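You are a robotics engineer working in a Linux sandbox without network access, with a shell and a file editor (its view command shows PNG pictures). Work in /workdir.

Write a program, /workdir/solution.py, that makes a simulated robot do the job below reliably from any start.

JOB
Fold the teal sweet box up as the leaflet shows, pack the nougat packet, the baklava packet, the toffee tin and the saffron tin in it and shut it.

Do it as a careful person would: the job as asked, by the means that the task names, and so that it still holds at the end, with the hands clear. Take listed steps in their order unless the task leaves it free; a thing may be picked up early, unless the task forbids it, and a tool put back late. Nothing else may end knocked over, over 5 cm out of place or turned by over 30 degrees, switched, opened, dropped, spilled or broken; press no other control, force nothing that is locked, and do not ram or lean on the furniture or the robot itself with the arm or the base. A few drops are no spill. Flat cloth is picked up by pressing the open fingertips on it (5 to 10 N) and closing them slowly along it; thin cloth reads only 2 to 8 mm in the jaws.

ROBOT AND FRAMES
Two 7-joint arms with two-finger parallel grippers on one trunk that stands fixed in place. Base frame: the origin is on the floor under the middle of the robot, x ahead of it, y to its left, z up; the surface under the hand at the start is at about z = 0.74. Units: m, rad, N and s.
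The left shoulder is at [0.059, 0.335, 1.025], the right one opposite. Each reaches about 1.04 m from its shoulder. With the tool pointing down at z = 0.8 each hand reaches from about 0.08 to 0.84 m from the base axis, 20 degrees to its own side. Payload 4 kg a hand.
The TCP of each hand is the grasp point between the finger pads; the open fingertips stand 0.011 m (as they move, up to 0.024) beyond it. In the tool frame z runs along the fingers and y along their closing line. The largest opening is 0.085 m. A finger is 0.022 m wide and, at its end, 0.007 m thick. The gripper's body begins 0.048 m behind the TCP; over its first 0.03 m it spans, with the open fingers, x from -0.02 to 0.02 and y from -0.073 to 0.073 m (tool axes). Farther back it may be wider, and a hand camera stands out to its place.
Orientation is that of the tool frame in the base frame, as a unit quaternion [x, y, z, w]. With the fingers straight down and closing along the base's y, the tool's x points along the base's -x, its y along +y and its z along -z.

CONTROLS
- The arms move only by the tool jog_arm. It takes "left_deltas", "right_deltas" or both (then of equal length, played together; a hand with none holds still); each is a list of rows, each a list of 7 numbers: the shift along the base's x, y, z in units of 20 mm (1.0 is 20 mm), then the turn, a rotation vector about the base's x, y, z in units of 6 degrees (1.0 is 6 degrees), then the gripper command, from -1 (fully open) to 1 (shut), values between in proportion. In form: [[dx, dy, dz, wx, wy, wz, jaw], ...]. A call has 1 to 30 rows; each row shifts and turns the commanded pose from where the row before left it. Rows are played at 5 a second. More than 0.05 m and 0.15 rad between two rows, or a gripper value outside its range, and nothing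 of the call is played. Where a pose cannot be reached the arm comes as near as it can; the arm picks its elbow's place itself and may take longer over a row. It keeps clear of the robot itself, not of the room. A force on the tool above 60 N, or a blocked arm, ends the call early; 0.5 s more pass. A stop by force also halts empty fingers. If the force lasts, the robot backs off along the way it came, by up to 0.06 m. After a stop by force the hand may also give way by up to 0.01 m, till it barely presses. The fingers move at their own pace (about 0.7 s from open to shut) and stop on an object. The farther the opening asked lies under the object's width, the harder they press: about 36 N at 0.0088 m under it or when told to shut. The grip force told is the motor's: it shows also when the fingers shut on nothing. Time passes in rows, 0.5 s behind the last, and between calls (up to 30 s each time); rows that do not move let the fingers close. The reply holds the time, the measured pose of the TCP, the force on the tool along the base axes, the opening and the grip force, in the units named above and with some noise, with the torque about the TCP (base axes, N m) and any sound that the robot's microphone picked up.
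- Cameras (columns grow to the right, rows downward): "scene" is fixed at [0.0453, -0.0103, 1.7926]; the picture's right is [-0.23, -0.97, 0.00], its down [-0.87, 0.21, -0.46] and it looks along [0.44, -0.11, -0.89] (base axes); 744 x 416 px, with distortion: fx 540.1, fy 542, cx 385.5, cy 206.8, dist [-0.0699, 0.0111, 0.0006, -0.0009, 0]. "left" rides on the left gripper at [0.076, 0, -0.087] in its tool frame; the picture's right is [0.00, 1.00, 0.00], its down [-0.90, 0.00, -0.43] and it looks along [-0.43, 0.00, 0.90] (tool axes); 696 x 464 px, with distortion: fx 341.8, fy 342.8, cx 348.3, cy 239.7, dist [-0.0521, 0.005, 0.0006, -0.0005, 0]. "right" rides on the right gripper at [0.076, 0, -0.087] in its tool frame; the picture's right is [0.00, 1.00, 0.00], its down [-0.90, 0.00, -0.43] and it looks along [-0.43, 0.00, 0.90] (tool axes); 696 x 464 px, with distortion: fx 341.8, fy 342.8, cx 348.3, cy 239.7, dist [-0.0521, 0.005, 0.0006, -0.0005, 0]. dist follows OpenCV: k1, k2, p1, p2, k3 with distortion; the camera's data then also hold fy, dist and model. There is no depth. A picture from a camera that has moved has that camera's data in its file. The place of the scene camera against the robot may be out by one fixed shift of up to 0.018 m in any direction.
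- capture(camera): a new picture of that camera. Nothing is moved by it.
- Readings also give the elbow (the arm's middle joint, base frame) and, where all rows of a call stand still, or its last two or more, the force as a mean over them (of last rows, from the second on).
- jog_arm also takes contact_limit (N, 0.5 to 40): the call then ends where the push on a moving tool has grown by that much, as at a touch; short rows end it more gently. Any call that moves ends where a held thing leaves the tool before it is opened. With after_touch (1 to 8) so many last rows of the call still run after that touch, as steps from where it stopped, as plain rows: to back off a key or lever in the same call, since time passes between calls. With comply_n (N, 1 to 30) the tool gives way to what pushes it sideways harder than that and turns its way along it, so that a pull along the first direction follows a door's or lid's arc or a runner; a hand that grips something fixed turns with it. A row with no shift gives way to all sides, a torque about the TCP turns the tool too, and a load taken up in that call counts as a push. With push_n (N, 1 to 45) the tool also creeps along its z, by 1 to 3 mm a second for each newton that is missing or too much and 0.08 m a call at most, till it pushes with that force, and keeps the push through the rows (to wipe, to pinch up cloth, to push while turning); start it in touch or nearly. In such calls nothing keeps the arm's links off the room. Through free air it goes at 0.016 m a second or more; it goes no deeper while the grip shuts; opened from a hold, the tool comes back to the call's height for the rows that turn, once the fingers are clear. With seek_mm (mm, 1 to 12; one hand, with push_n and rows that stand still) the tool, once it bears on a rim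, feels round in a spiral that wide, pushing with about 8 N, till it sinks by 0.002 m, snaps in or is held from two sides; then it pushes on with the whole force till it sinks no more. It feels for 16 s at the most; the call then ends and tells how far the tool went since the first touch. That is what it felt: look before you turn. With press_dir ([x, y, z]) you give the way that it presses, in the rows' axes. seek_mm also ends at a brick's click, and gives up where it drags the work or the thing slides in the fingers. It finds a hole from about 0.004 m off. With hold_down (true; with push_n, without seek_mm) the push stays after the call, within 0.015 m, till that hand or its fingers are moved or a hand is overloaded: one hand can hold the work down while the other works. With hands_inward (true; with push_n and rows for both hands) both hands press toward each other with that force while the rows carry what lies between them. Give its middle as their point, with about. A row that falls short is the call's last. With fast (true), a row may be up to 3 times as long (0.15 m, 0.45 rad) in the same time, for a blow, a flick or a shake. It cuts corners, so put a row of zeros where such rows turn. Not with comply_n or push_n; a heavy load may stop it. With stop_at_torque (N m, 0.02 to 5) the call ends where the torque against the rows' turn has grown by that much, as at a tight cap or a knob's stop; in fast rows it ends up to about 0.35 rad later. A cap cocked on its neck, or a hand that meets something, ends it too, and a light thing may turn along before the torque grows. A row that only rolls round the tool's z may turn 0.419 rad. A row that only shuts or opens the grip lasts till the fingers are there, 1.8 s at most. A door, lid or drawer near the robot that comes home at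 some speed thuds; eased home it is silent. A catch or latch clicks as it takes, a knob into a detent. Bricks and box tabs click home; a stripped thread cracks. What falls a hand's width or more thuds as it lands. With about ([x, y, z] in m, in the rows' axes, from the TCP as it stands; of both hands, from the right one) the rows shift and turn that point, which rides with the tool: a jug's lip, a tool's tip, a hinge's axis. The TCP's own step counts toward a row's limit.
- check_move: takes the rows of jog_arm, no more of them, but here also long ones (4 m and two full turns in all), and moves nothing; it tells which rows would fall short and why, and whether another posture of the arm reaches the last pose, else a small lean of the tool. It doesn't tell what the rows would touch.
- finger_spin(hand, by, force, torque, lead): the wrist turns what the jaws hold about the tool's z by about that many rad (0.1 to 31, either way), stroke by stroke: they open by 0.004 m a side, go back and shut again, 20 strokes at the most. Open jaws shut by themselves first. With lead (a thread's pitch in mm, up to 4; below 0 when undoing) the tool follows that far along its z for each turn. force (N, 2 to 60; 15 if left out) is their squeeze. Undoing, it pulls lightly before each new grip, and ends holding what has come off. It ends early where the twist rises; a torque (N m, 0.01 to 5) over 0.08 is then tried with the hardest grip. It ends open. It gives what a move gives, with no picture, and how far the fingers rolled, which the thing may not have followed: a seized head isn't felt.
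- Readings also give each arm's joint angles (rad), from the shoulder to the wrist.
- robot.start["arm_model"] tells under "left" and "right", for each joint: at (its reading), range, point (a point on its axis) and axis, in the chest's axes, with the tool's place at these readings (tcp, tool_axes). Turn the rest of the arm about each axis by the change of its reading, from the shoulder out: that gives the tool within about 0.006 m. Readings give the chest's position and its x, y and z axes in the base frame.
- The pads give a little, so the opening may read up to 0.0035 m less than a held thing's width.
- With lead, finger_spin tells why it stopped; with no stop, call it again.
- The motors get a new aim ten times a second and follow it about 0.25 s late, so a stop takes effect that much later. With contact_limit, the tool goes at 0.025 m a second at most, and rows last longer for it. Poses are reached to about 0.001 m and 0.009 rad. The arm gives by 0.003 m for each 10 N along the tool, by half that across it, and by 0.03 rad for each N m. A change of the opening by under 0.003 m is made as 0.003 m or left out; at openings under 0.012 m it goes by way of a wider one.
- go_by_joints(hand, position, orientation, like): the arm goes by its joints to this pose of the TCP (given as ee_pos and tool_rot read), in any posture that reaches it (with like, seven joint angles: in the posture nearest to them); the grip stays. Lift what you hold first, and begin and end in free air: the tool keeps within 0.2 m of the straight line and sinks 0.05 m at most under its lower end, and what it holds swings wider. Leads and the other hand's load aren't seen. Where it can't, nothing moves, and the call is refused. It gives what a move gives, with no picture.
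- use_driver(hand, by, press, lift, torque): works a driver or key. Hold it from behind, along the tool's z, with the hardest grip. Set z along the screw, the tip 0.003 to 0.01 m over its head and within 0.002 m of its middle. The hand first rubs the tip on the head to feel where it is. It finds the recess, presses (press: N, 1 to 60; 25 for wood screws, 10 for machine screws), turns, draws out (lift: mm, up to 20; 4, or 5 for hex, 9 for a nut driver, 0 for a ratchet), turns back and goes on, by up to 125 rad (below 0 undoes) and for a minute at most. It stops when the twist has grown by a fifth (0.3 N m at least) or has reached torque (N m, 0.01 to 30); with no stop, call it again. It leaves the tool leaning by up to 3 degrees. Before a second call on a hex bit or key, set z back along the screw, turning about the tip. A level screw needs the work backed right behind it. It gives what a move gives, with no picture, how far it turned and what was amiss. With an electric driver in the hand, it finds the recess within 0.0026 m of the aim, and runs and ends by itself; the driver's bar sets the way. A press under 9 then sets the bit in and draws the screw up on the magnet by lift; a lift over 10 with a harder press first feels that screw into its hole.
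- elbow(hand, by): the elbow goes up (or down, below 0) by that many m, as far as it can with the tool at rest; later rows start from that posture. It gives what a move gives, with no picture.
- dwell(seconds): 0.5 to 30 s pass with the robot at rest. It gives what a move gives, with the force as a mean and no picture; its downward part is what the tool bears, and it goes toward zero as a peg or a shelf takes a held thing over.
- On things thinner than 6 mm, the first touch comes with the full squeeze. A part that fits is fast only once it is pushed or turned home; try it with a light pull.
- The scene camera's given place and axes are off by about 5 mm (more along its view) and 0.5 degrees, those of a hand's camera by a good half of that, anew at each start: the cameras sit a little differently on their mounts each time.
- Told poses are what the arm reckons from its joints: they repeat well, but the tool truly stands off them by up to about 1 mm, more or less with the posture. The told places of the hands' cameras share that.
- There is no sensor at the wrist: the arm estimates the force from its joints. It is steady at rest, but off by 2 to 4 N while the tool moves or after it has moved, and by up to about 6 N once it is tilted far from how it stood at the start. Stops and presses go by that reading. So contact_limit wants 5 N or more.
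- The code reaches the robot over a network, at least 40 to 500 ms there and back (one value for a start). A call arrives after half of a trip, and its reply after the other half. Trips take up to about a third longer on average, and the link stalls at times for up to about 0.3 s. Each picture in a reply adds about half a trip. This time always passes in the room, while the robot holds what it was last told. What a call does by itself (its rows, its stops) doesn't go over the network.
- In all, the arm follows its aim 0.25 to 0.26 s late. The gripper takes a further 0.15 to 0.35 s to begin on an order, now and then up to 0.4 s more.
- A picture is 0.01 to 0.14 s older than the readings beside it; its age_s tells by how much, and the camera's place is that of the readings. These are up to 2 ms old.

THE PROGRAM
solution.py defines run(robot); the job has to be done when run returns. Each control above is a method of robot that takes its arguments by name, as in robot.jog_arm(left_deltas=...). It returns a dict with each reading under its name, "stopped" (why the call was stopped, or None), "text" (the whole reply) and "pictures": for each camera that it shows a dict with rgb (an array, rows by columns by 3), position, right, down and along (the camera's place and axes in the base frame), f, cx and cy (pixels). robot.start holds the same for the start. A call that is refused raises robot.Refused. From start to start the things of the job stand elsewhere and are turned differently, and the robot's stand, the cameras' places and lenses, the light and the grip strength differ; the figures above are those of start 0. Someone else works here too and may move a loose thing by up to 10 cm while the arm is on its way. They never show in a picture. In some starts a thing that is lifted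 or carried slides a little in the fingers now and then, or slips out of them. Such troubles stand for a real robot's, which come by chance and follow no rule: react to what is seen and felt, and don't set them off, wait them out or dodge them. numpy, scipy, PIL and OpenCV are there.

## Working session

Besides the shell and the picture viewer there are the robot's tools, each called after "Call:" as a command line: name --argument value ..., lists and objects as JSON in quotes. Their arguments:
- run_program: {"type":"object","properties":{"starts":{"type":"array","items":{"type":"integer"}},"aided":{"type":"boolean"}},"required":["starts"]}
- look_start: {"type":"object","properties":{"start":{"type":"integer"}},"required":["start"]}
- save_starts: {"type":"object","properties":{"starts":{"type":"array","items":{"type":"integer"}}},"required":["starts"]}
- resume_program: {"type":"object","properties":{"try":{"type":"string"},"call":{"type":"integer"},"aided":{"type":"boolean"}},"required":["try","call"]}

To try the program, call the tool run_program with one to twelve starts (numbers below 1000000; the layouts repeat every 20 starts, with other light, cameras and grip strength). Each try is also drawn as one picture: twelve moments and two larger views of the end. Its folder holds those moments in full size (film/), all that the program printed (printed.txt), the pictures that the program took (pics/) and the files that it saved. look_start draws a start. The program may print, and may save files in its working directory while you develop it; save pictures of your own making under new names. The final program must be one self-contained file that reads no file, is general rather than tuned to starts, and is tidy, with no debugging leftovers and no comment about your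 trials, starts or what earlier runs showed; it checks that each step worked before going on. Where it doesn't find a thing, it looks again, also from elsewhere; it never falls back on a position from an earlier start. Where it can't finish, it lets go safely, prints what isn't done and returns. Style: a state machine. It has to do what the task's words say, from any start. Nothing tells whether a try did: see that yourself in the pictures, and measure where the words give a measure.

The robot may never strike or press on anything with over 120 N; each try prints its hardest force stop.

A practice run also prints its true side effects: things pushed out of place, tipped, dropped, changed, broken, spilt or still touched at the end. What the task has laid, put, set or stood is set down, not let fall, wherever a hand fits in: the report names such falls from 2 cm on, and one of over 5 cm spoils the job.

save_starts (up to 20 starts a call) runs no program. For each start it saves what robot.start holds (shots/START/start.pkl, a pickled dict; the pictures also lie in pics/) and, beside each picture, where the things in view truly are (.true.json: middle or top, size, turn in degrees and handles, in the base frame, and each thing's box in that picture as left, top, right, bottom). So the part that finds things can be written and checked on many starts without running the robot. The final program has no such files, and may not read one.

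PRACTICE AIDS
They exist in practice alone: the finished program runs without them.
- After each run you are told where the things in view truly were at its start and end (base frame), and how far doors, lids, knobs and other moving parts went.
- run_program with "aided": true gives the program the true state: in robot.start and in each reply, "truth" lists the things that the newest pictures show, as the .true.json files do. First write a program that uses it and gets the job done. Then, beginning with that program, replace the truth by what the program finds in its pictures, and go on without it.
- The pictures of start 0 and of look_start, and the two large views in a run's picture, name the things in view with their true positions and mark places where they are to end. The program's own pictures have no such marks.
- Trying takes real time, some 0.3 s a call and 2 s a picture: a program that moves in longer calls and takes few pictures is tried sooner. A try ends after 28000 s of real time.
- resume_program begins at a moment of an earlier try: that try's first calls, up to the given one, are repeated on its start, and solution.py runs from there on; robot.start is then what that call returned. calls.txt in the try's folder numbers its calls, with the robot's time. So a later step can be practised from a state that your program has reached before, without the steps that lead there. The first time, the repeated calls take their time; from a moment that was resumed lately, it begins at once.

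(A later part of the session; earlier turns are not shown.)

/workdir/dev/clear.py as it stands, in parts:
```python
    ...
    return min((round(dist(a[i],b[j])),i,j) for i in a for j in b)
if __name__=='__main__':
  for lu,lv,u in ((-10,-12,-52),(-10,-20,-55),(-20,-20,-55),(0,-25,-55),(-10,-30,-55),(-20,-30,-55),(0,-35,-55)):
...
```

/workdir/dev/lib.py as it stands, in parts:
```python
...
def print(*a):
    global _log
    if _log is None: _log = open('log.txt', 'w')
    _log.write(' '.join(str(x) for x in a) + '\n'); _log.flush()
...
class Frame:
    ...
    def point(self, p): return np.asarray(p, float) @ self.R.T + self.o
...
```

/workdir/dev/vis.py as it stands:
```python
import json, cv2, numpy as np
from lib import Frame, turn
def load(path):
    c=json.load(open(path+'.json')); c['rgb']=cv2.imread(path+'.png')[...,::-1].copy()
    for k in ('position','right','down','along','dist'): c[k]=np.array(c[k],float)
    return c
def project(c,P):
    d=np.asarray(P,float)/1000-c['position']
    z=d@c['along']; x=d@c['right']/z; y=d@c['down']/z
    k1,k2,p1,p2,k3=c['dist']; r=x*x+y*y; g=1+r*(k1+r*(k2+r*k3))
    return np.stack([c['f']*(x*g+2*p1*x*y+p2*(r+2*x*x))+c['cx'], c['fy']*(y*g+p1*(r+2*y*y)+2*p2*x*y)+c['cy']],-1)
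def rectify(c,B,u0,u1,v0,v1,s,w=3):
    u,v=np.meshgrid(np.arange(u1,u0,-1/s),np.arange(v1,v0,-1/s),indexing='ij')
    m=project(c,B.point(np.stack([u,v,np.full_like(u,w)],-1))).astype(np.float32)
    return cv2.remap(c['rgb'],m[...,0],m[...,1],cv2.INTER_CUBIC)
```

View /workdir/start0/pics/000_scene.png

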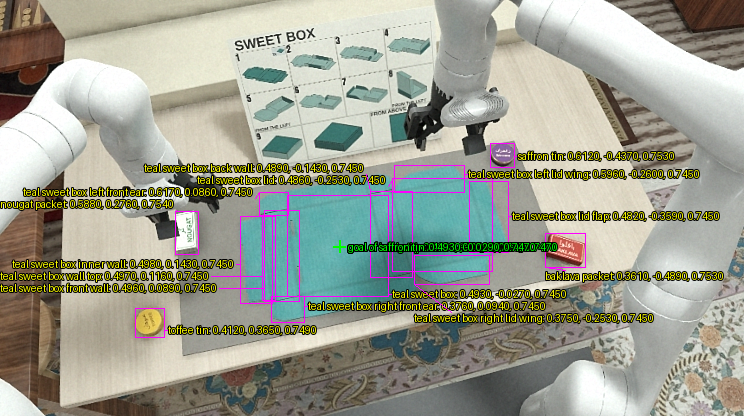

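```bash
cd /workdir/dev; cat > mont.py <<'E'
import sys, cv2, numpy as np
def mont(ims, cols, out, w=None):
    w = w or max(i.shape[1] for i in ims)
    ims = [cv2.resize(i, (w, int(i.shape[0]*w/i.shape[1])), interpolation=cv2.INTER_AREA if w<i.shape[1] else cv2.INTER_CUBIC) for i in ims]
    h = max(i.shape[0] for i in ims)
    ims = [np.pad(i, ((0,h-i.shape[0]),(0,0),(0,0))) for i in ims]
    while len(ims)%cols: ims.append(ims[0]*0)
    cv2.imwrite(out, np.vstack([np.hstack(ims[i:i+cols]) for i in range(0,len(ims),cols)]))
if __name__=='__main__':
    cols, w = int(sys.argv[1]), int(sys.argv[2])
    ims=[]
    for p in sys.argv[3:]:
        i=cv2.imread(p); cv2.putText(i,'/'.join(p.split('/')[-3::2]),(5,18),0,0.55,(0,0,255),2); ims.append(i)
    mont(ims, cols, '/workdir/tmp/m.png', w)
E
P=../runs/031_start4/pics; python3 mont.py 2 744 $P/005_scene.png $P/026_scene.png $P/079_scene.png $P/101_scene.png $P/111_scene.png $P/172_scene.png
```

```text
(no output)
```

View /workdir/tmp/m.png

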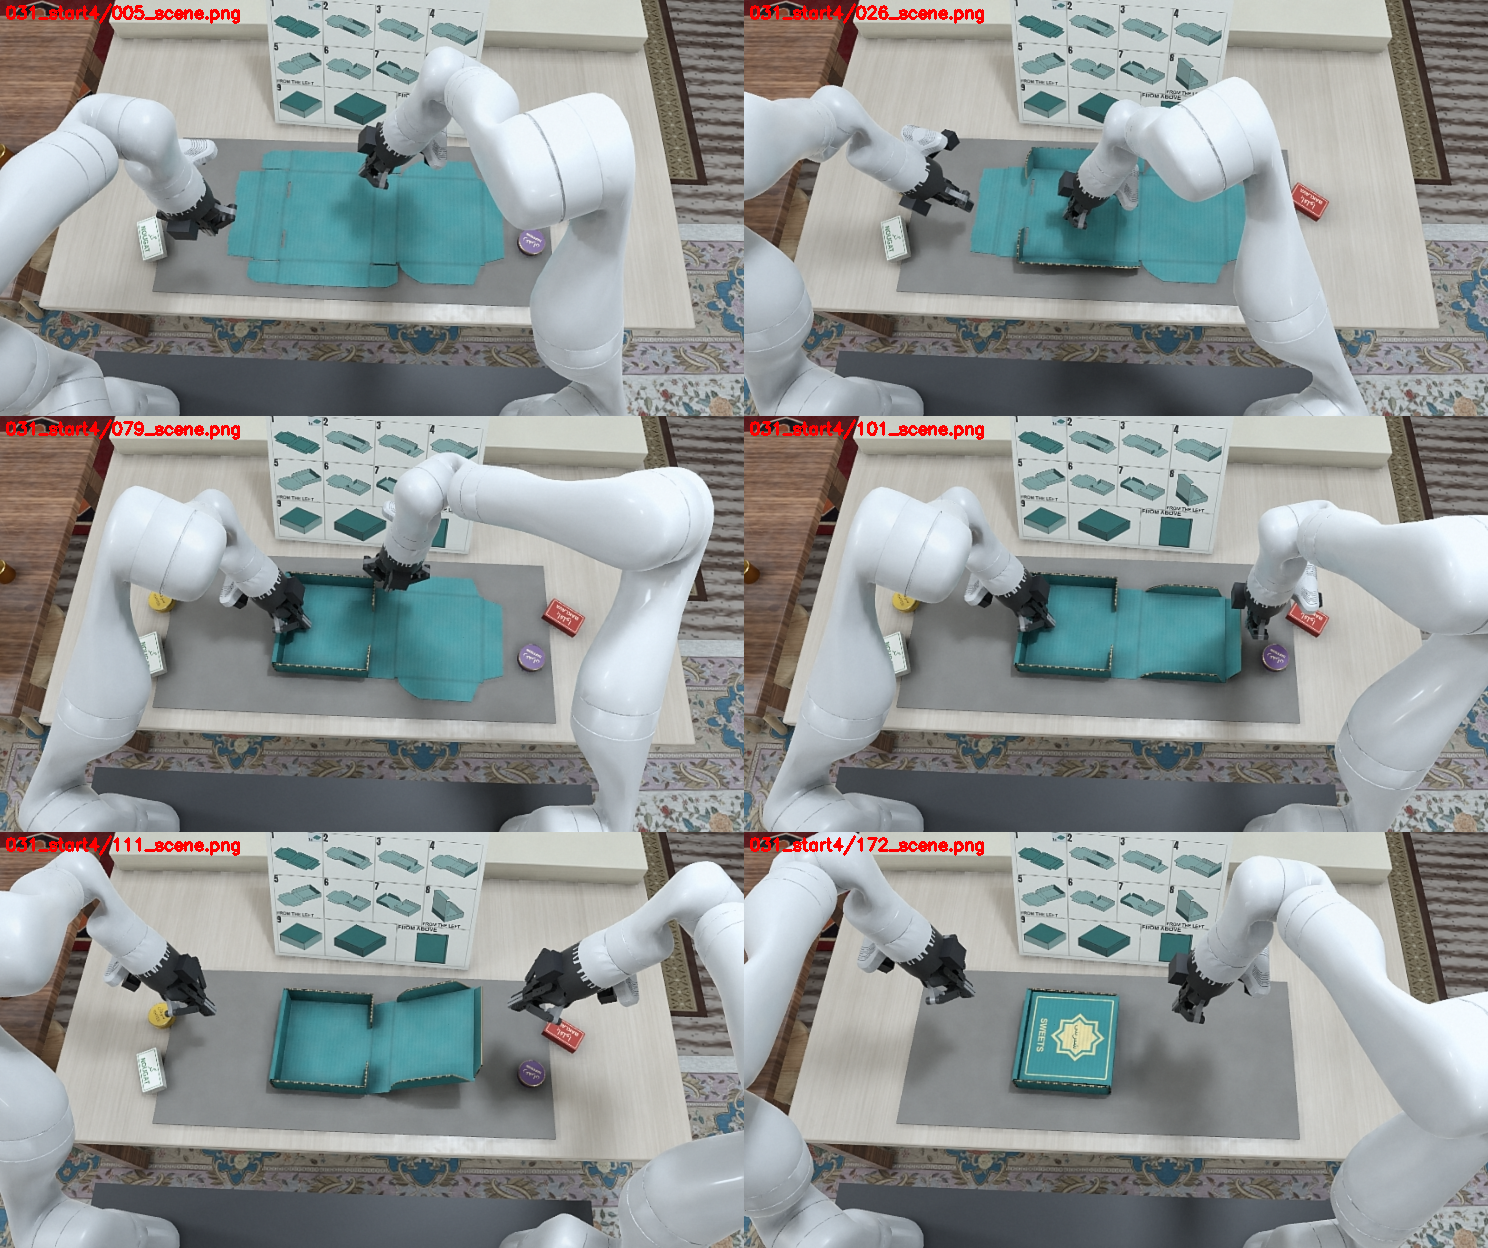

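```bash
cd /workdir/dev; P=../runs/031_start4/pics; python3 mont.py 3 600 $P/000_left.png $P/000_right.png $P/113_left.png $P/119_left.png $P/121_left.png $P/130_right.png $P/140_right.png $P/145_right.png $P/152_left.png $P/154_right.png $P/162_left.png ../runs/032_start0/pics/*6_right.png; ls ../runs/032_start0/pics
```

```text
000_left.json
000_left.png
000_right.json
000_right.png
000_scene.json
000_scene.png
005_scene.json
005_scene.png
007_right.json
007_right.png
062_left.json
062_left.png[ WARN:0@0.170] global loadsave.cpp:275 findDecoder imread_('../runs/032_start0/pics/*6_right.png'): can't open/read file: check file path/integrity
Traceback (most recent call last):
  File "/workdir/dev/mont.py", line 14, in <module>
    mont(ims, cols, '/workdir/tmp/m.png', w)
    ~~~~^^^^^^^^^^^^^^^^^^^^^^^^^^^^^^^^^^^^
  File "/workdir/dev/mont.py", line 4, in mont
    ims = [cv2.resize(i, (w, int(i.shape[0]*w/i.shape[1])), interpolation=cv2.INTER_AREA if w<i.shape[1] else cv2.INTER_CUBIC) for i in ims]
                                 ^^^^^^^
AttributeError: 'NoneType' object has no attribute 'shape'
```

View /workdir/tmp/m.png

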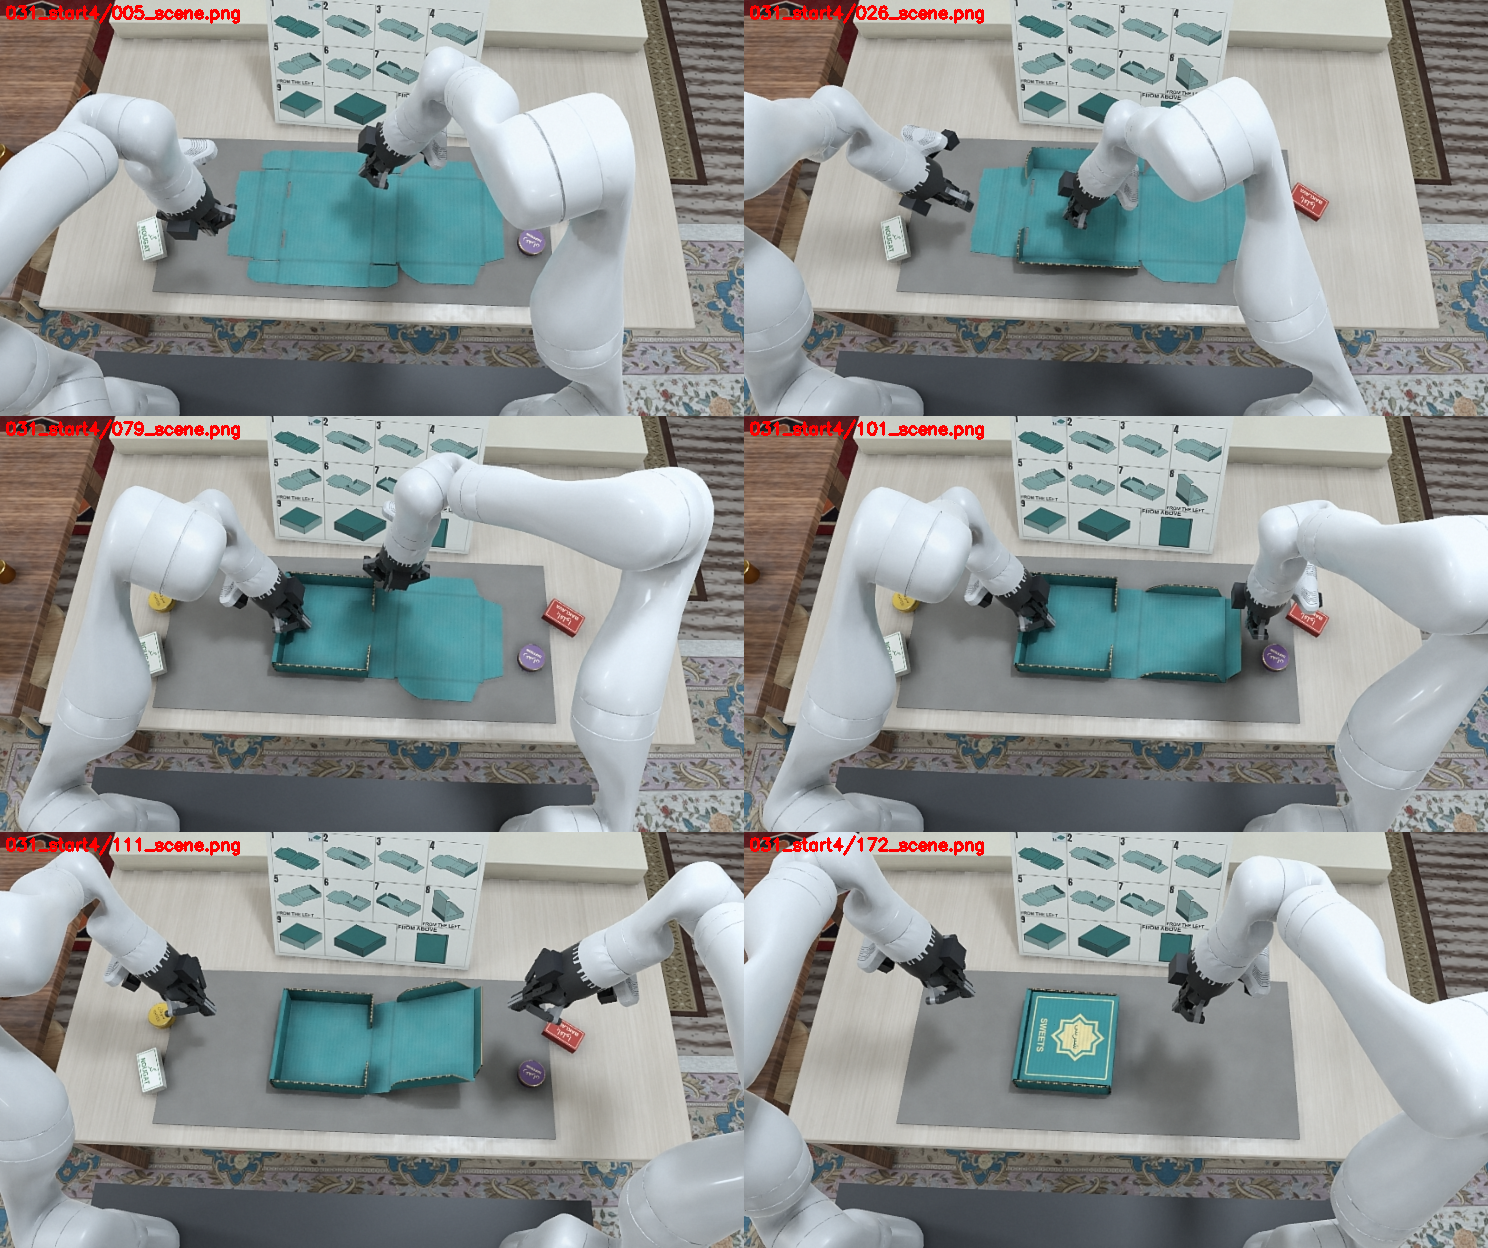

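```bash
cd /workdir/dev; P=../runs/031_start4/pics; python3 mont.py 3 520 $P/000_left.png $P/000_right.png $P/113_left.png $P/119_left.png $P/121_left.png $P/130_right.png $P/140_right.png $P/145_right.png $P/152_left.png $P/154_right.png $P/162_left.png ../runs/032_start0/pics/007_right.png
```

```text
(no output)
```

View /workdir/tmp/m.png

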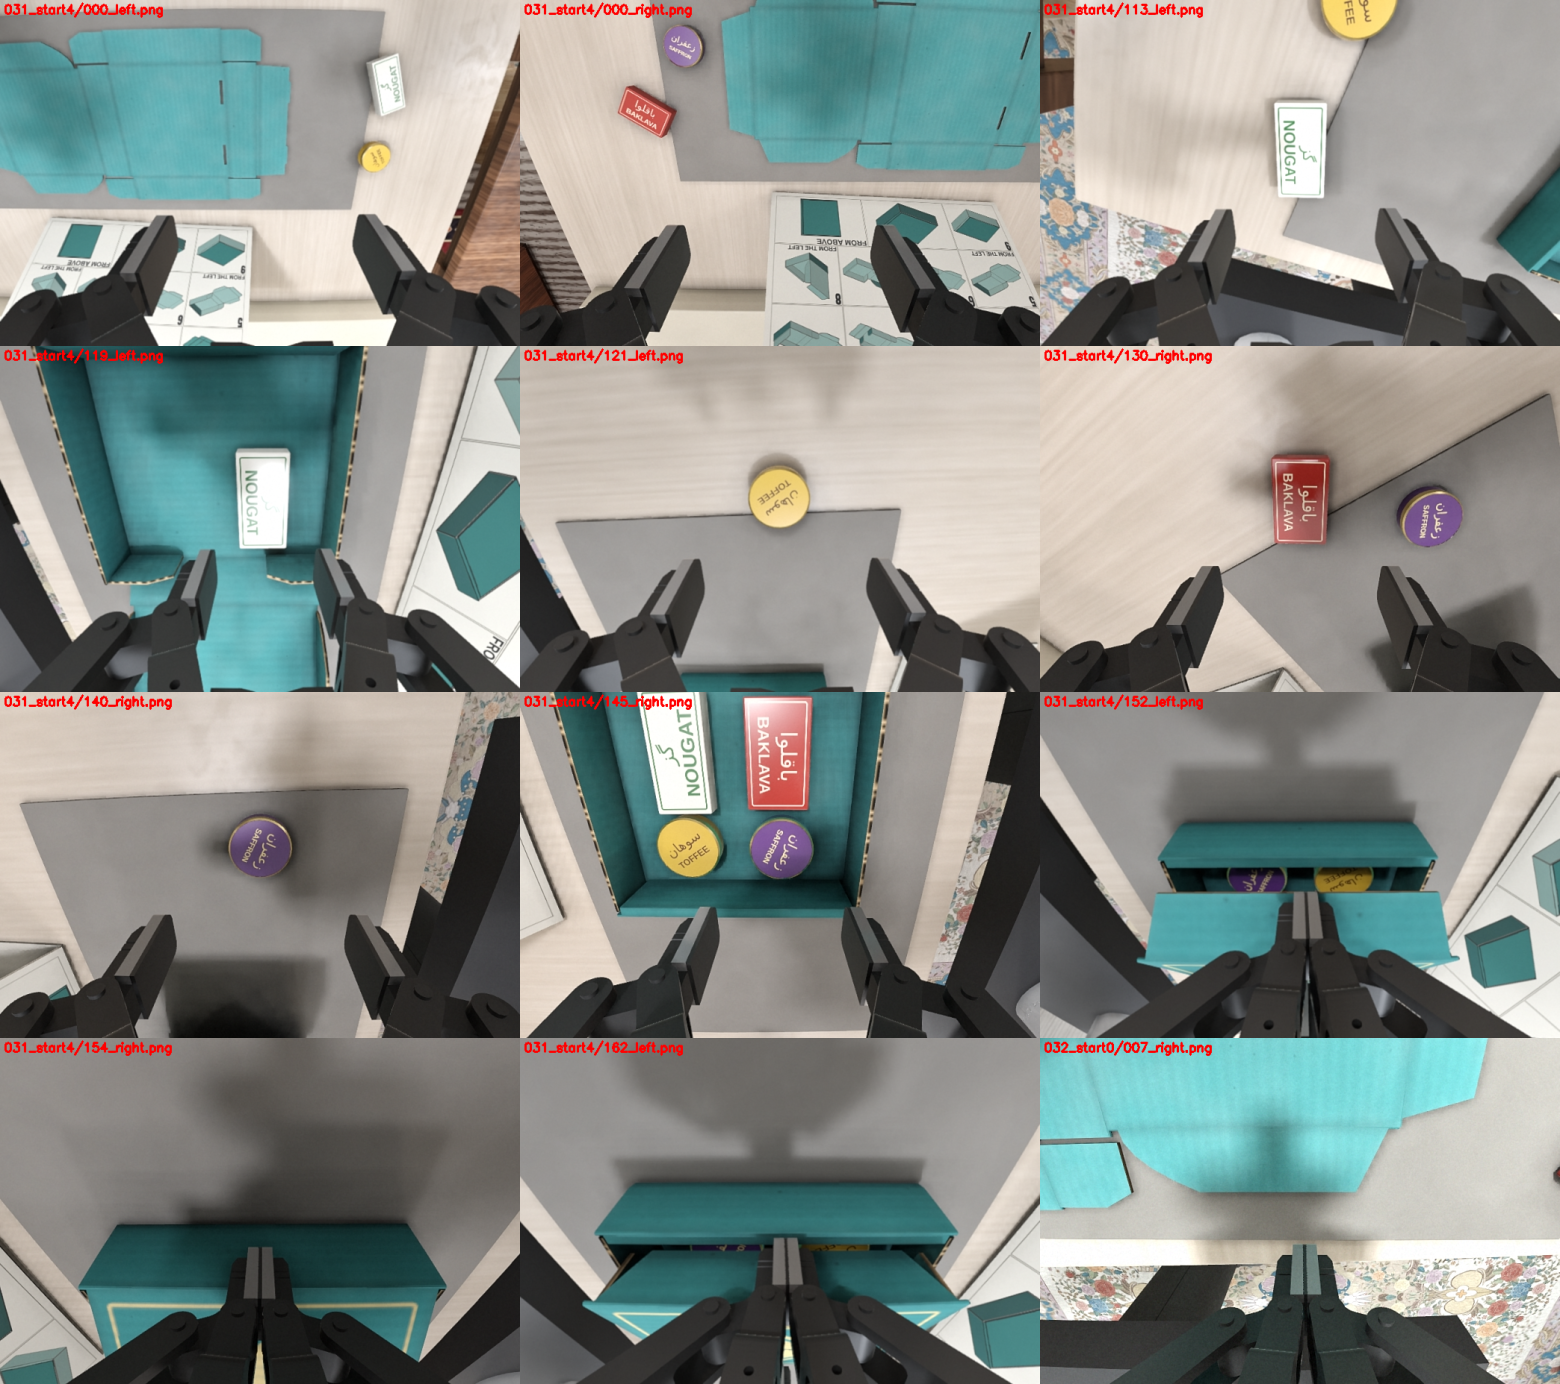

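```bash
cd /workdir/dev; python3 - <<'E'
import glob, numpy as np
for f in sorted(glob.glob('../runs/*/joints.txt')):
    last={}
    for i,l in enumerate(open(f)):
        try: r=eval(l.replace('np.float64',''))
        except Exception as e: continue
        for k,v in r[3].items():
            if isinstance(v,list):
                if k in last:
                    d=np.linalg.norm(np.array(v)-last[k])
                    hands=min(np.linalg.norm(np.array(r[j][2][:2])) for j in (1,2))
                    if d>0.015 and ('box' not in k or k=='teal sweet box') and v[2]<0.76 and last[k][2]<0.76 and d<0.2: print(f.split('/')[2],i,r[0],k,np.round(last[k],3),v,round(d,3))
                last[k]=np.array(v)
E
python3 - <<'E'
import pickle
s=pickle.load(open('/workdir/shots/0/start.pkl','rb'))
print(s.keys()); print(s['arm_model']['left']); print(s['text'][:1500])
E
```

```text
012_start5 80 150.6 teal sweet box [0.662 0.13  0.745] [0.66, 0.104, 0.745] 0.026
012_start7 52 118.7 teal sweet box [0.658 0.046 0.745] [0.779, -0.012, 0.745] 0.134
014_start0 36 74.8 teal sweet box [ 0.49  -0.028  0.745] [0.49, -0.044, 0.745] 0.016
014_start5 40 84.8 teal sweet box [0.643 0.127 0.745] [0.643, 0.094, 0.746] 0.033
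014_start5 53 109.7 teal sweet box [0.644 0.082 0.746] [0.642, 0.06, 0.746] 0.022
014_start5 53 109.7 saffron tin [ 0.658 -0.296  0.753] [0.658, -0.318, 0.753] 0.022
016_start4 40 104.0 teal sweet box [0.438 0.04  0.746] [0.426, 0.053, 0.745] 0.018
027_start5 13 45.1 teal sweet box [0.659 0.13  0.745] [0.681, 0.096, 0.745] 0.04
027_start5 27 76.9 teal sweet box [0.685 0.093 0.745] [0.701, 0.079, 0.746] 0.021
027_start5 28 79.4 teal sweet box [0.701 0.079 0.746] [0.694, 0.065, 0.745] 0.016
dict_keys(['stopped', 'text', 'clock', 'left_ee_pos', 'left_tool_rot', 'left_ft_force', 'left_ft_torque', 'left_finger_gap', 'left_gripper_force', 'left_joint angles', 'left_elbow', 'right_ee_pos', 'right_tool_rot', 'right_ft_force', 'right_ft_torque', 'right_finger_gap', 'right_gripper_force', 'right_joint angles', 'right_elbow', 'chest position', 'chest axes', 'pictures', 'arm_model'])
{'at': [-0.16301, 0.48817, -0.66759, 1.51495, 0.31398, 1.24407, 2.59094], 'range': [[-3.05433, 3.05433], [-2.19911, 2.19911], [-3.05433, 3.05433], [0.03491, 2.53073], [-3.05433, 3.05433], [-2.04204, 2.04204], [-3.05433, 3.05433]], 'point': [[0.06, 0.33, -0.1284], [0.0591, 0.3353, 0.0], [0.1555, 0.3576, 0.1858], [0.2502, 0.3681, 0.3735], [0.4163, 0.2598, 0.3089], [0.502, 0.2074, 0.2752], [0.5024, 0.2074, 0.1077]], 'axis': [[0.0, 0.0, -1.0], [-0.1623, 0.9867, 0.0], [0.4628, 0.0761, 0.8832], [0.412, 0.8637, -0.2904], [0.8095, -0.4932, -0.3186], [0.5211, 0.8535, 0.0025], [0.0034, 0.0008, -1.0]], 'slides': [False, False, False, False, False, False, False], 'tcp': [0.5029, 0.2075, -0.0343], 'tool_axes': [[-1.0, -0.0026, -0.0034], [-0.0026, 1.0, 0.0008], [0.0034, 0.0008, -1.0]]}
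clock: 0.0
left_ee_pos: [0.5028, 0.2077, 0.9905]
left_tool_rot: [-0.002, 1.0, 0.0, 0.002]
left_ft_force: [0.0, 0.0, 0.0]
left_ft_torque: [0.01, -0.02, -0.01]
left_finger_gap: 0.0852
left_gripper_force: 0.0
left_joint angles: [-0.162, 0.489, -0.667, 1.515, 0.314, 1.244, 2.59]
left_elbow: [0.25, 0.3679, 1.3979]
right_ee_pos: [0.4893, -0.2378, 1.0705]
right_tool_rot: [0.002, 1.0, -0.001, 0.002]
right_ft_force: [-0.1, 0.0, 0.4]
right_ft_torque: [-0.01, -0.01, -0.01]
right_finger_gap: 0.0852
right_gripper_force: 0.1
right_joint angles: [-0.48, 0.548, -1.189, 1.384, 0.508, 1.538, 2.468]
right_elbow: [0.2459, -0.437, 1.387]
chest position: [-0.0001, -0.0001, 1.0249]
chest axes: [[1.0, 0.0004, 0.0], [-0.0004, 1.0, 0.0], [0.0, 0.0, 1.0]]
```

```bash
cd /workdir/dev; cat > tv0.py <<'E'
import pickle, json, numpy as np, cv2
from lib import Frame, turn
import builtins
from vis import project, rectify
rows=[]
for k in range(20):
    s=pickle.load(open(f'/workdir/shots/{k}/start.pkl','rb'))
    j=json.load(open(f'/workdir/shots/{k}/pics/000_scene.true.json'))
    T={t['name']:t for t in (j if isinstance(j,list) else j.get('things',j.get('truth')))}
    t=T['teal sweet box']; B=Frame(t['centre'][0]*1000,t['centre'][1]*1000,t['yaw']%360-180)
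    out=[]
    for c in ('scene','left','right'):
        p=dict(s['pictures'][c]); 
        for key in ('position','right','down','along'): p[key]=np.array(p[key])
        def col(pts):
            m=project(p,B.point(np.array(pts,float))); ok=(m[:,0]>2)&(m[:,0]<p['rgb'].shape[1]-3)&(m[:,1]>2)&(m[:,1]<(410 if c=='scene' else 270))
            if not ok.any(): return np.zeros(3)
            m=m[ok].astype(int); return np.median(p['rgb'][m[:,1],m[:,0]],0)
        a=col([(u,v,3) for u in range(-80,81,20) for v in range(-300,160,20)]); b=col([(u,v,0) for u in (-155,155) for v in range(-300,160,20)])
        f=lambda a:(min(a[1],a[2])-a[0])/(max(a)+15)
        out.append(f"{a.astype(int)} {f(a):.2f} {b.astype(int)} {f(b):5.2f}")
    builtins.print(k,*out)
E
python3 tv0.py
```

```text
0 [ 96 172 169] 0.39 [134 160 150]  0.09 [ 88 155 156] 0.39 [0 0 0]  0.00 [129 223 224] 0.39 [209 207 199] -0.05
1 [ 94 160 157] 0.36 [149 142 132] -0.10 [ 93 166 172] 0.39 [147 142 140] -0.04 [ 87 156 160] 0.39 [143 140 136] -0.04
2 [ 87 164 173] 0.41 [143 151 152]  0.05 [ 79 156 165] 0.43 [0 0 0]  0.00 [ 96 170 173] 0.39 [0 0 0]  0.00
3 [ 69 130 140] 0.39 [121 124 128]  0.02 [ 91 165 170] 0.40 [160 159 158] -0.01 [101 188 197] 0.41 [180 182 183]  0.01
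4 [ 81 152 159] 0.41 [137 140 140]  0.02 [ 98 172 176] 0.39 [151 148 146] -0.03 [ 89 156 158] 0.39 [152 147 144] -0.05
5 [ 86 162 166] 0.42 [142 148 145]  0.02 [ 93 166 170] 0.39 [146 146 144] -0.01 [ 91 163 165] 0.40 [143 144 140] -0.02
6 [103 173 171] 0.36 [160 156 148] -0.07 [111 183 183] 0.36 [184 173 166] -0.09 [102 168 168] 0.36 [155 147 141] -0.08
7 [ 88 157 167] 0.38 [135 137 139]  0.01 [ 90 165 175] 0.39 [144 145 147]  0.01 [ 94 164 170] 0.38 [154 148 147] -0.04
8 [ 88 160 158] 0.40 [142 140 131] -0.07 [121 203 199] 0.36 [182 176 166] -0.08 [109 188 188] 0.39 [155 155 148] -0.04
9 [ 97 173 180] 0.39 [156 157 156]  0.00 [ 91 159 164] 0.38 [143 140 139] -0.03 [ 94 170 175] 0.40 [152 152 152]  0.00
10 [ 68 120 122] 0.38 [111 107 105] -0.05 [106 189 194] 0.40 [168 165 161] -0.04 [ 92 171 178] 0.41 [147 149 148]  0.01
11 [ 90 160 164] 0.39 [148 144 140] -0.05 [ 93 169 175] 0.40 [147 148 147] -0.00 [ 86 154 159] 0.39 [137 136 134] -0.02
12 [ 83 147 147] 0.40 [134 129 124] -0.07 [ 90 160 161] 0.40 [140 137 132] -0.05 [ 87 155 156] 0.40 [140 136 130] -0.06
13 [ 82 145 146] 0.39 [135 133 130] -0.03 [ 98 175 179] 0.40 [151 152 150] -0.01 [ 91 164 169] 0.40 [145 147 146]  0.01
14 [ 99 163 160] 0.34 [160 167 162]  0.01 [107 181 177] 0.36 [164 159 149] -0.08 [ 95 163 156] 0.34 [151 146 133] -0.11
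15 [106 182 179] 0.37 [193 190 182] -0.05 [100 173 169] 0.37 [156 153 143] -0.08 [103 171 163] 0.32 [163 155 141] -0.12
16 [ 83 160 171] 0.41 [138 144 147]  0.04 [ 99 180 187] 0.40 [154 159 159]  0.03 [107 193 203] 0.39 [156 160 163]  0.02
17 [ 84 149 149] 0.40 [120 131 127]  0.04 [ 95 175 178] 0.41 [155 159 154] -0.01 [106 171 164] 0.31 [176 160 145] -0.16
18 [ 91 163 167] 0.40 [147 147 144] -0.02 [ 95 166 167] 0.39 [0 0 0]  0.00 [ 81 147 149] 0.40 [142 138 134] -0.05
19 [ 96 172 177] 0.40 [143 160 158]  0.09 [ 96 178 186] 0.41 [151 155 155]  0.02 [ 74 136 145] 0.39 [120 121 123]  0.01
```

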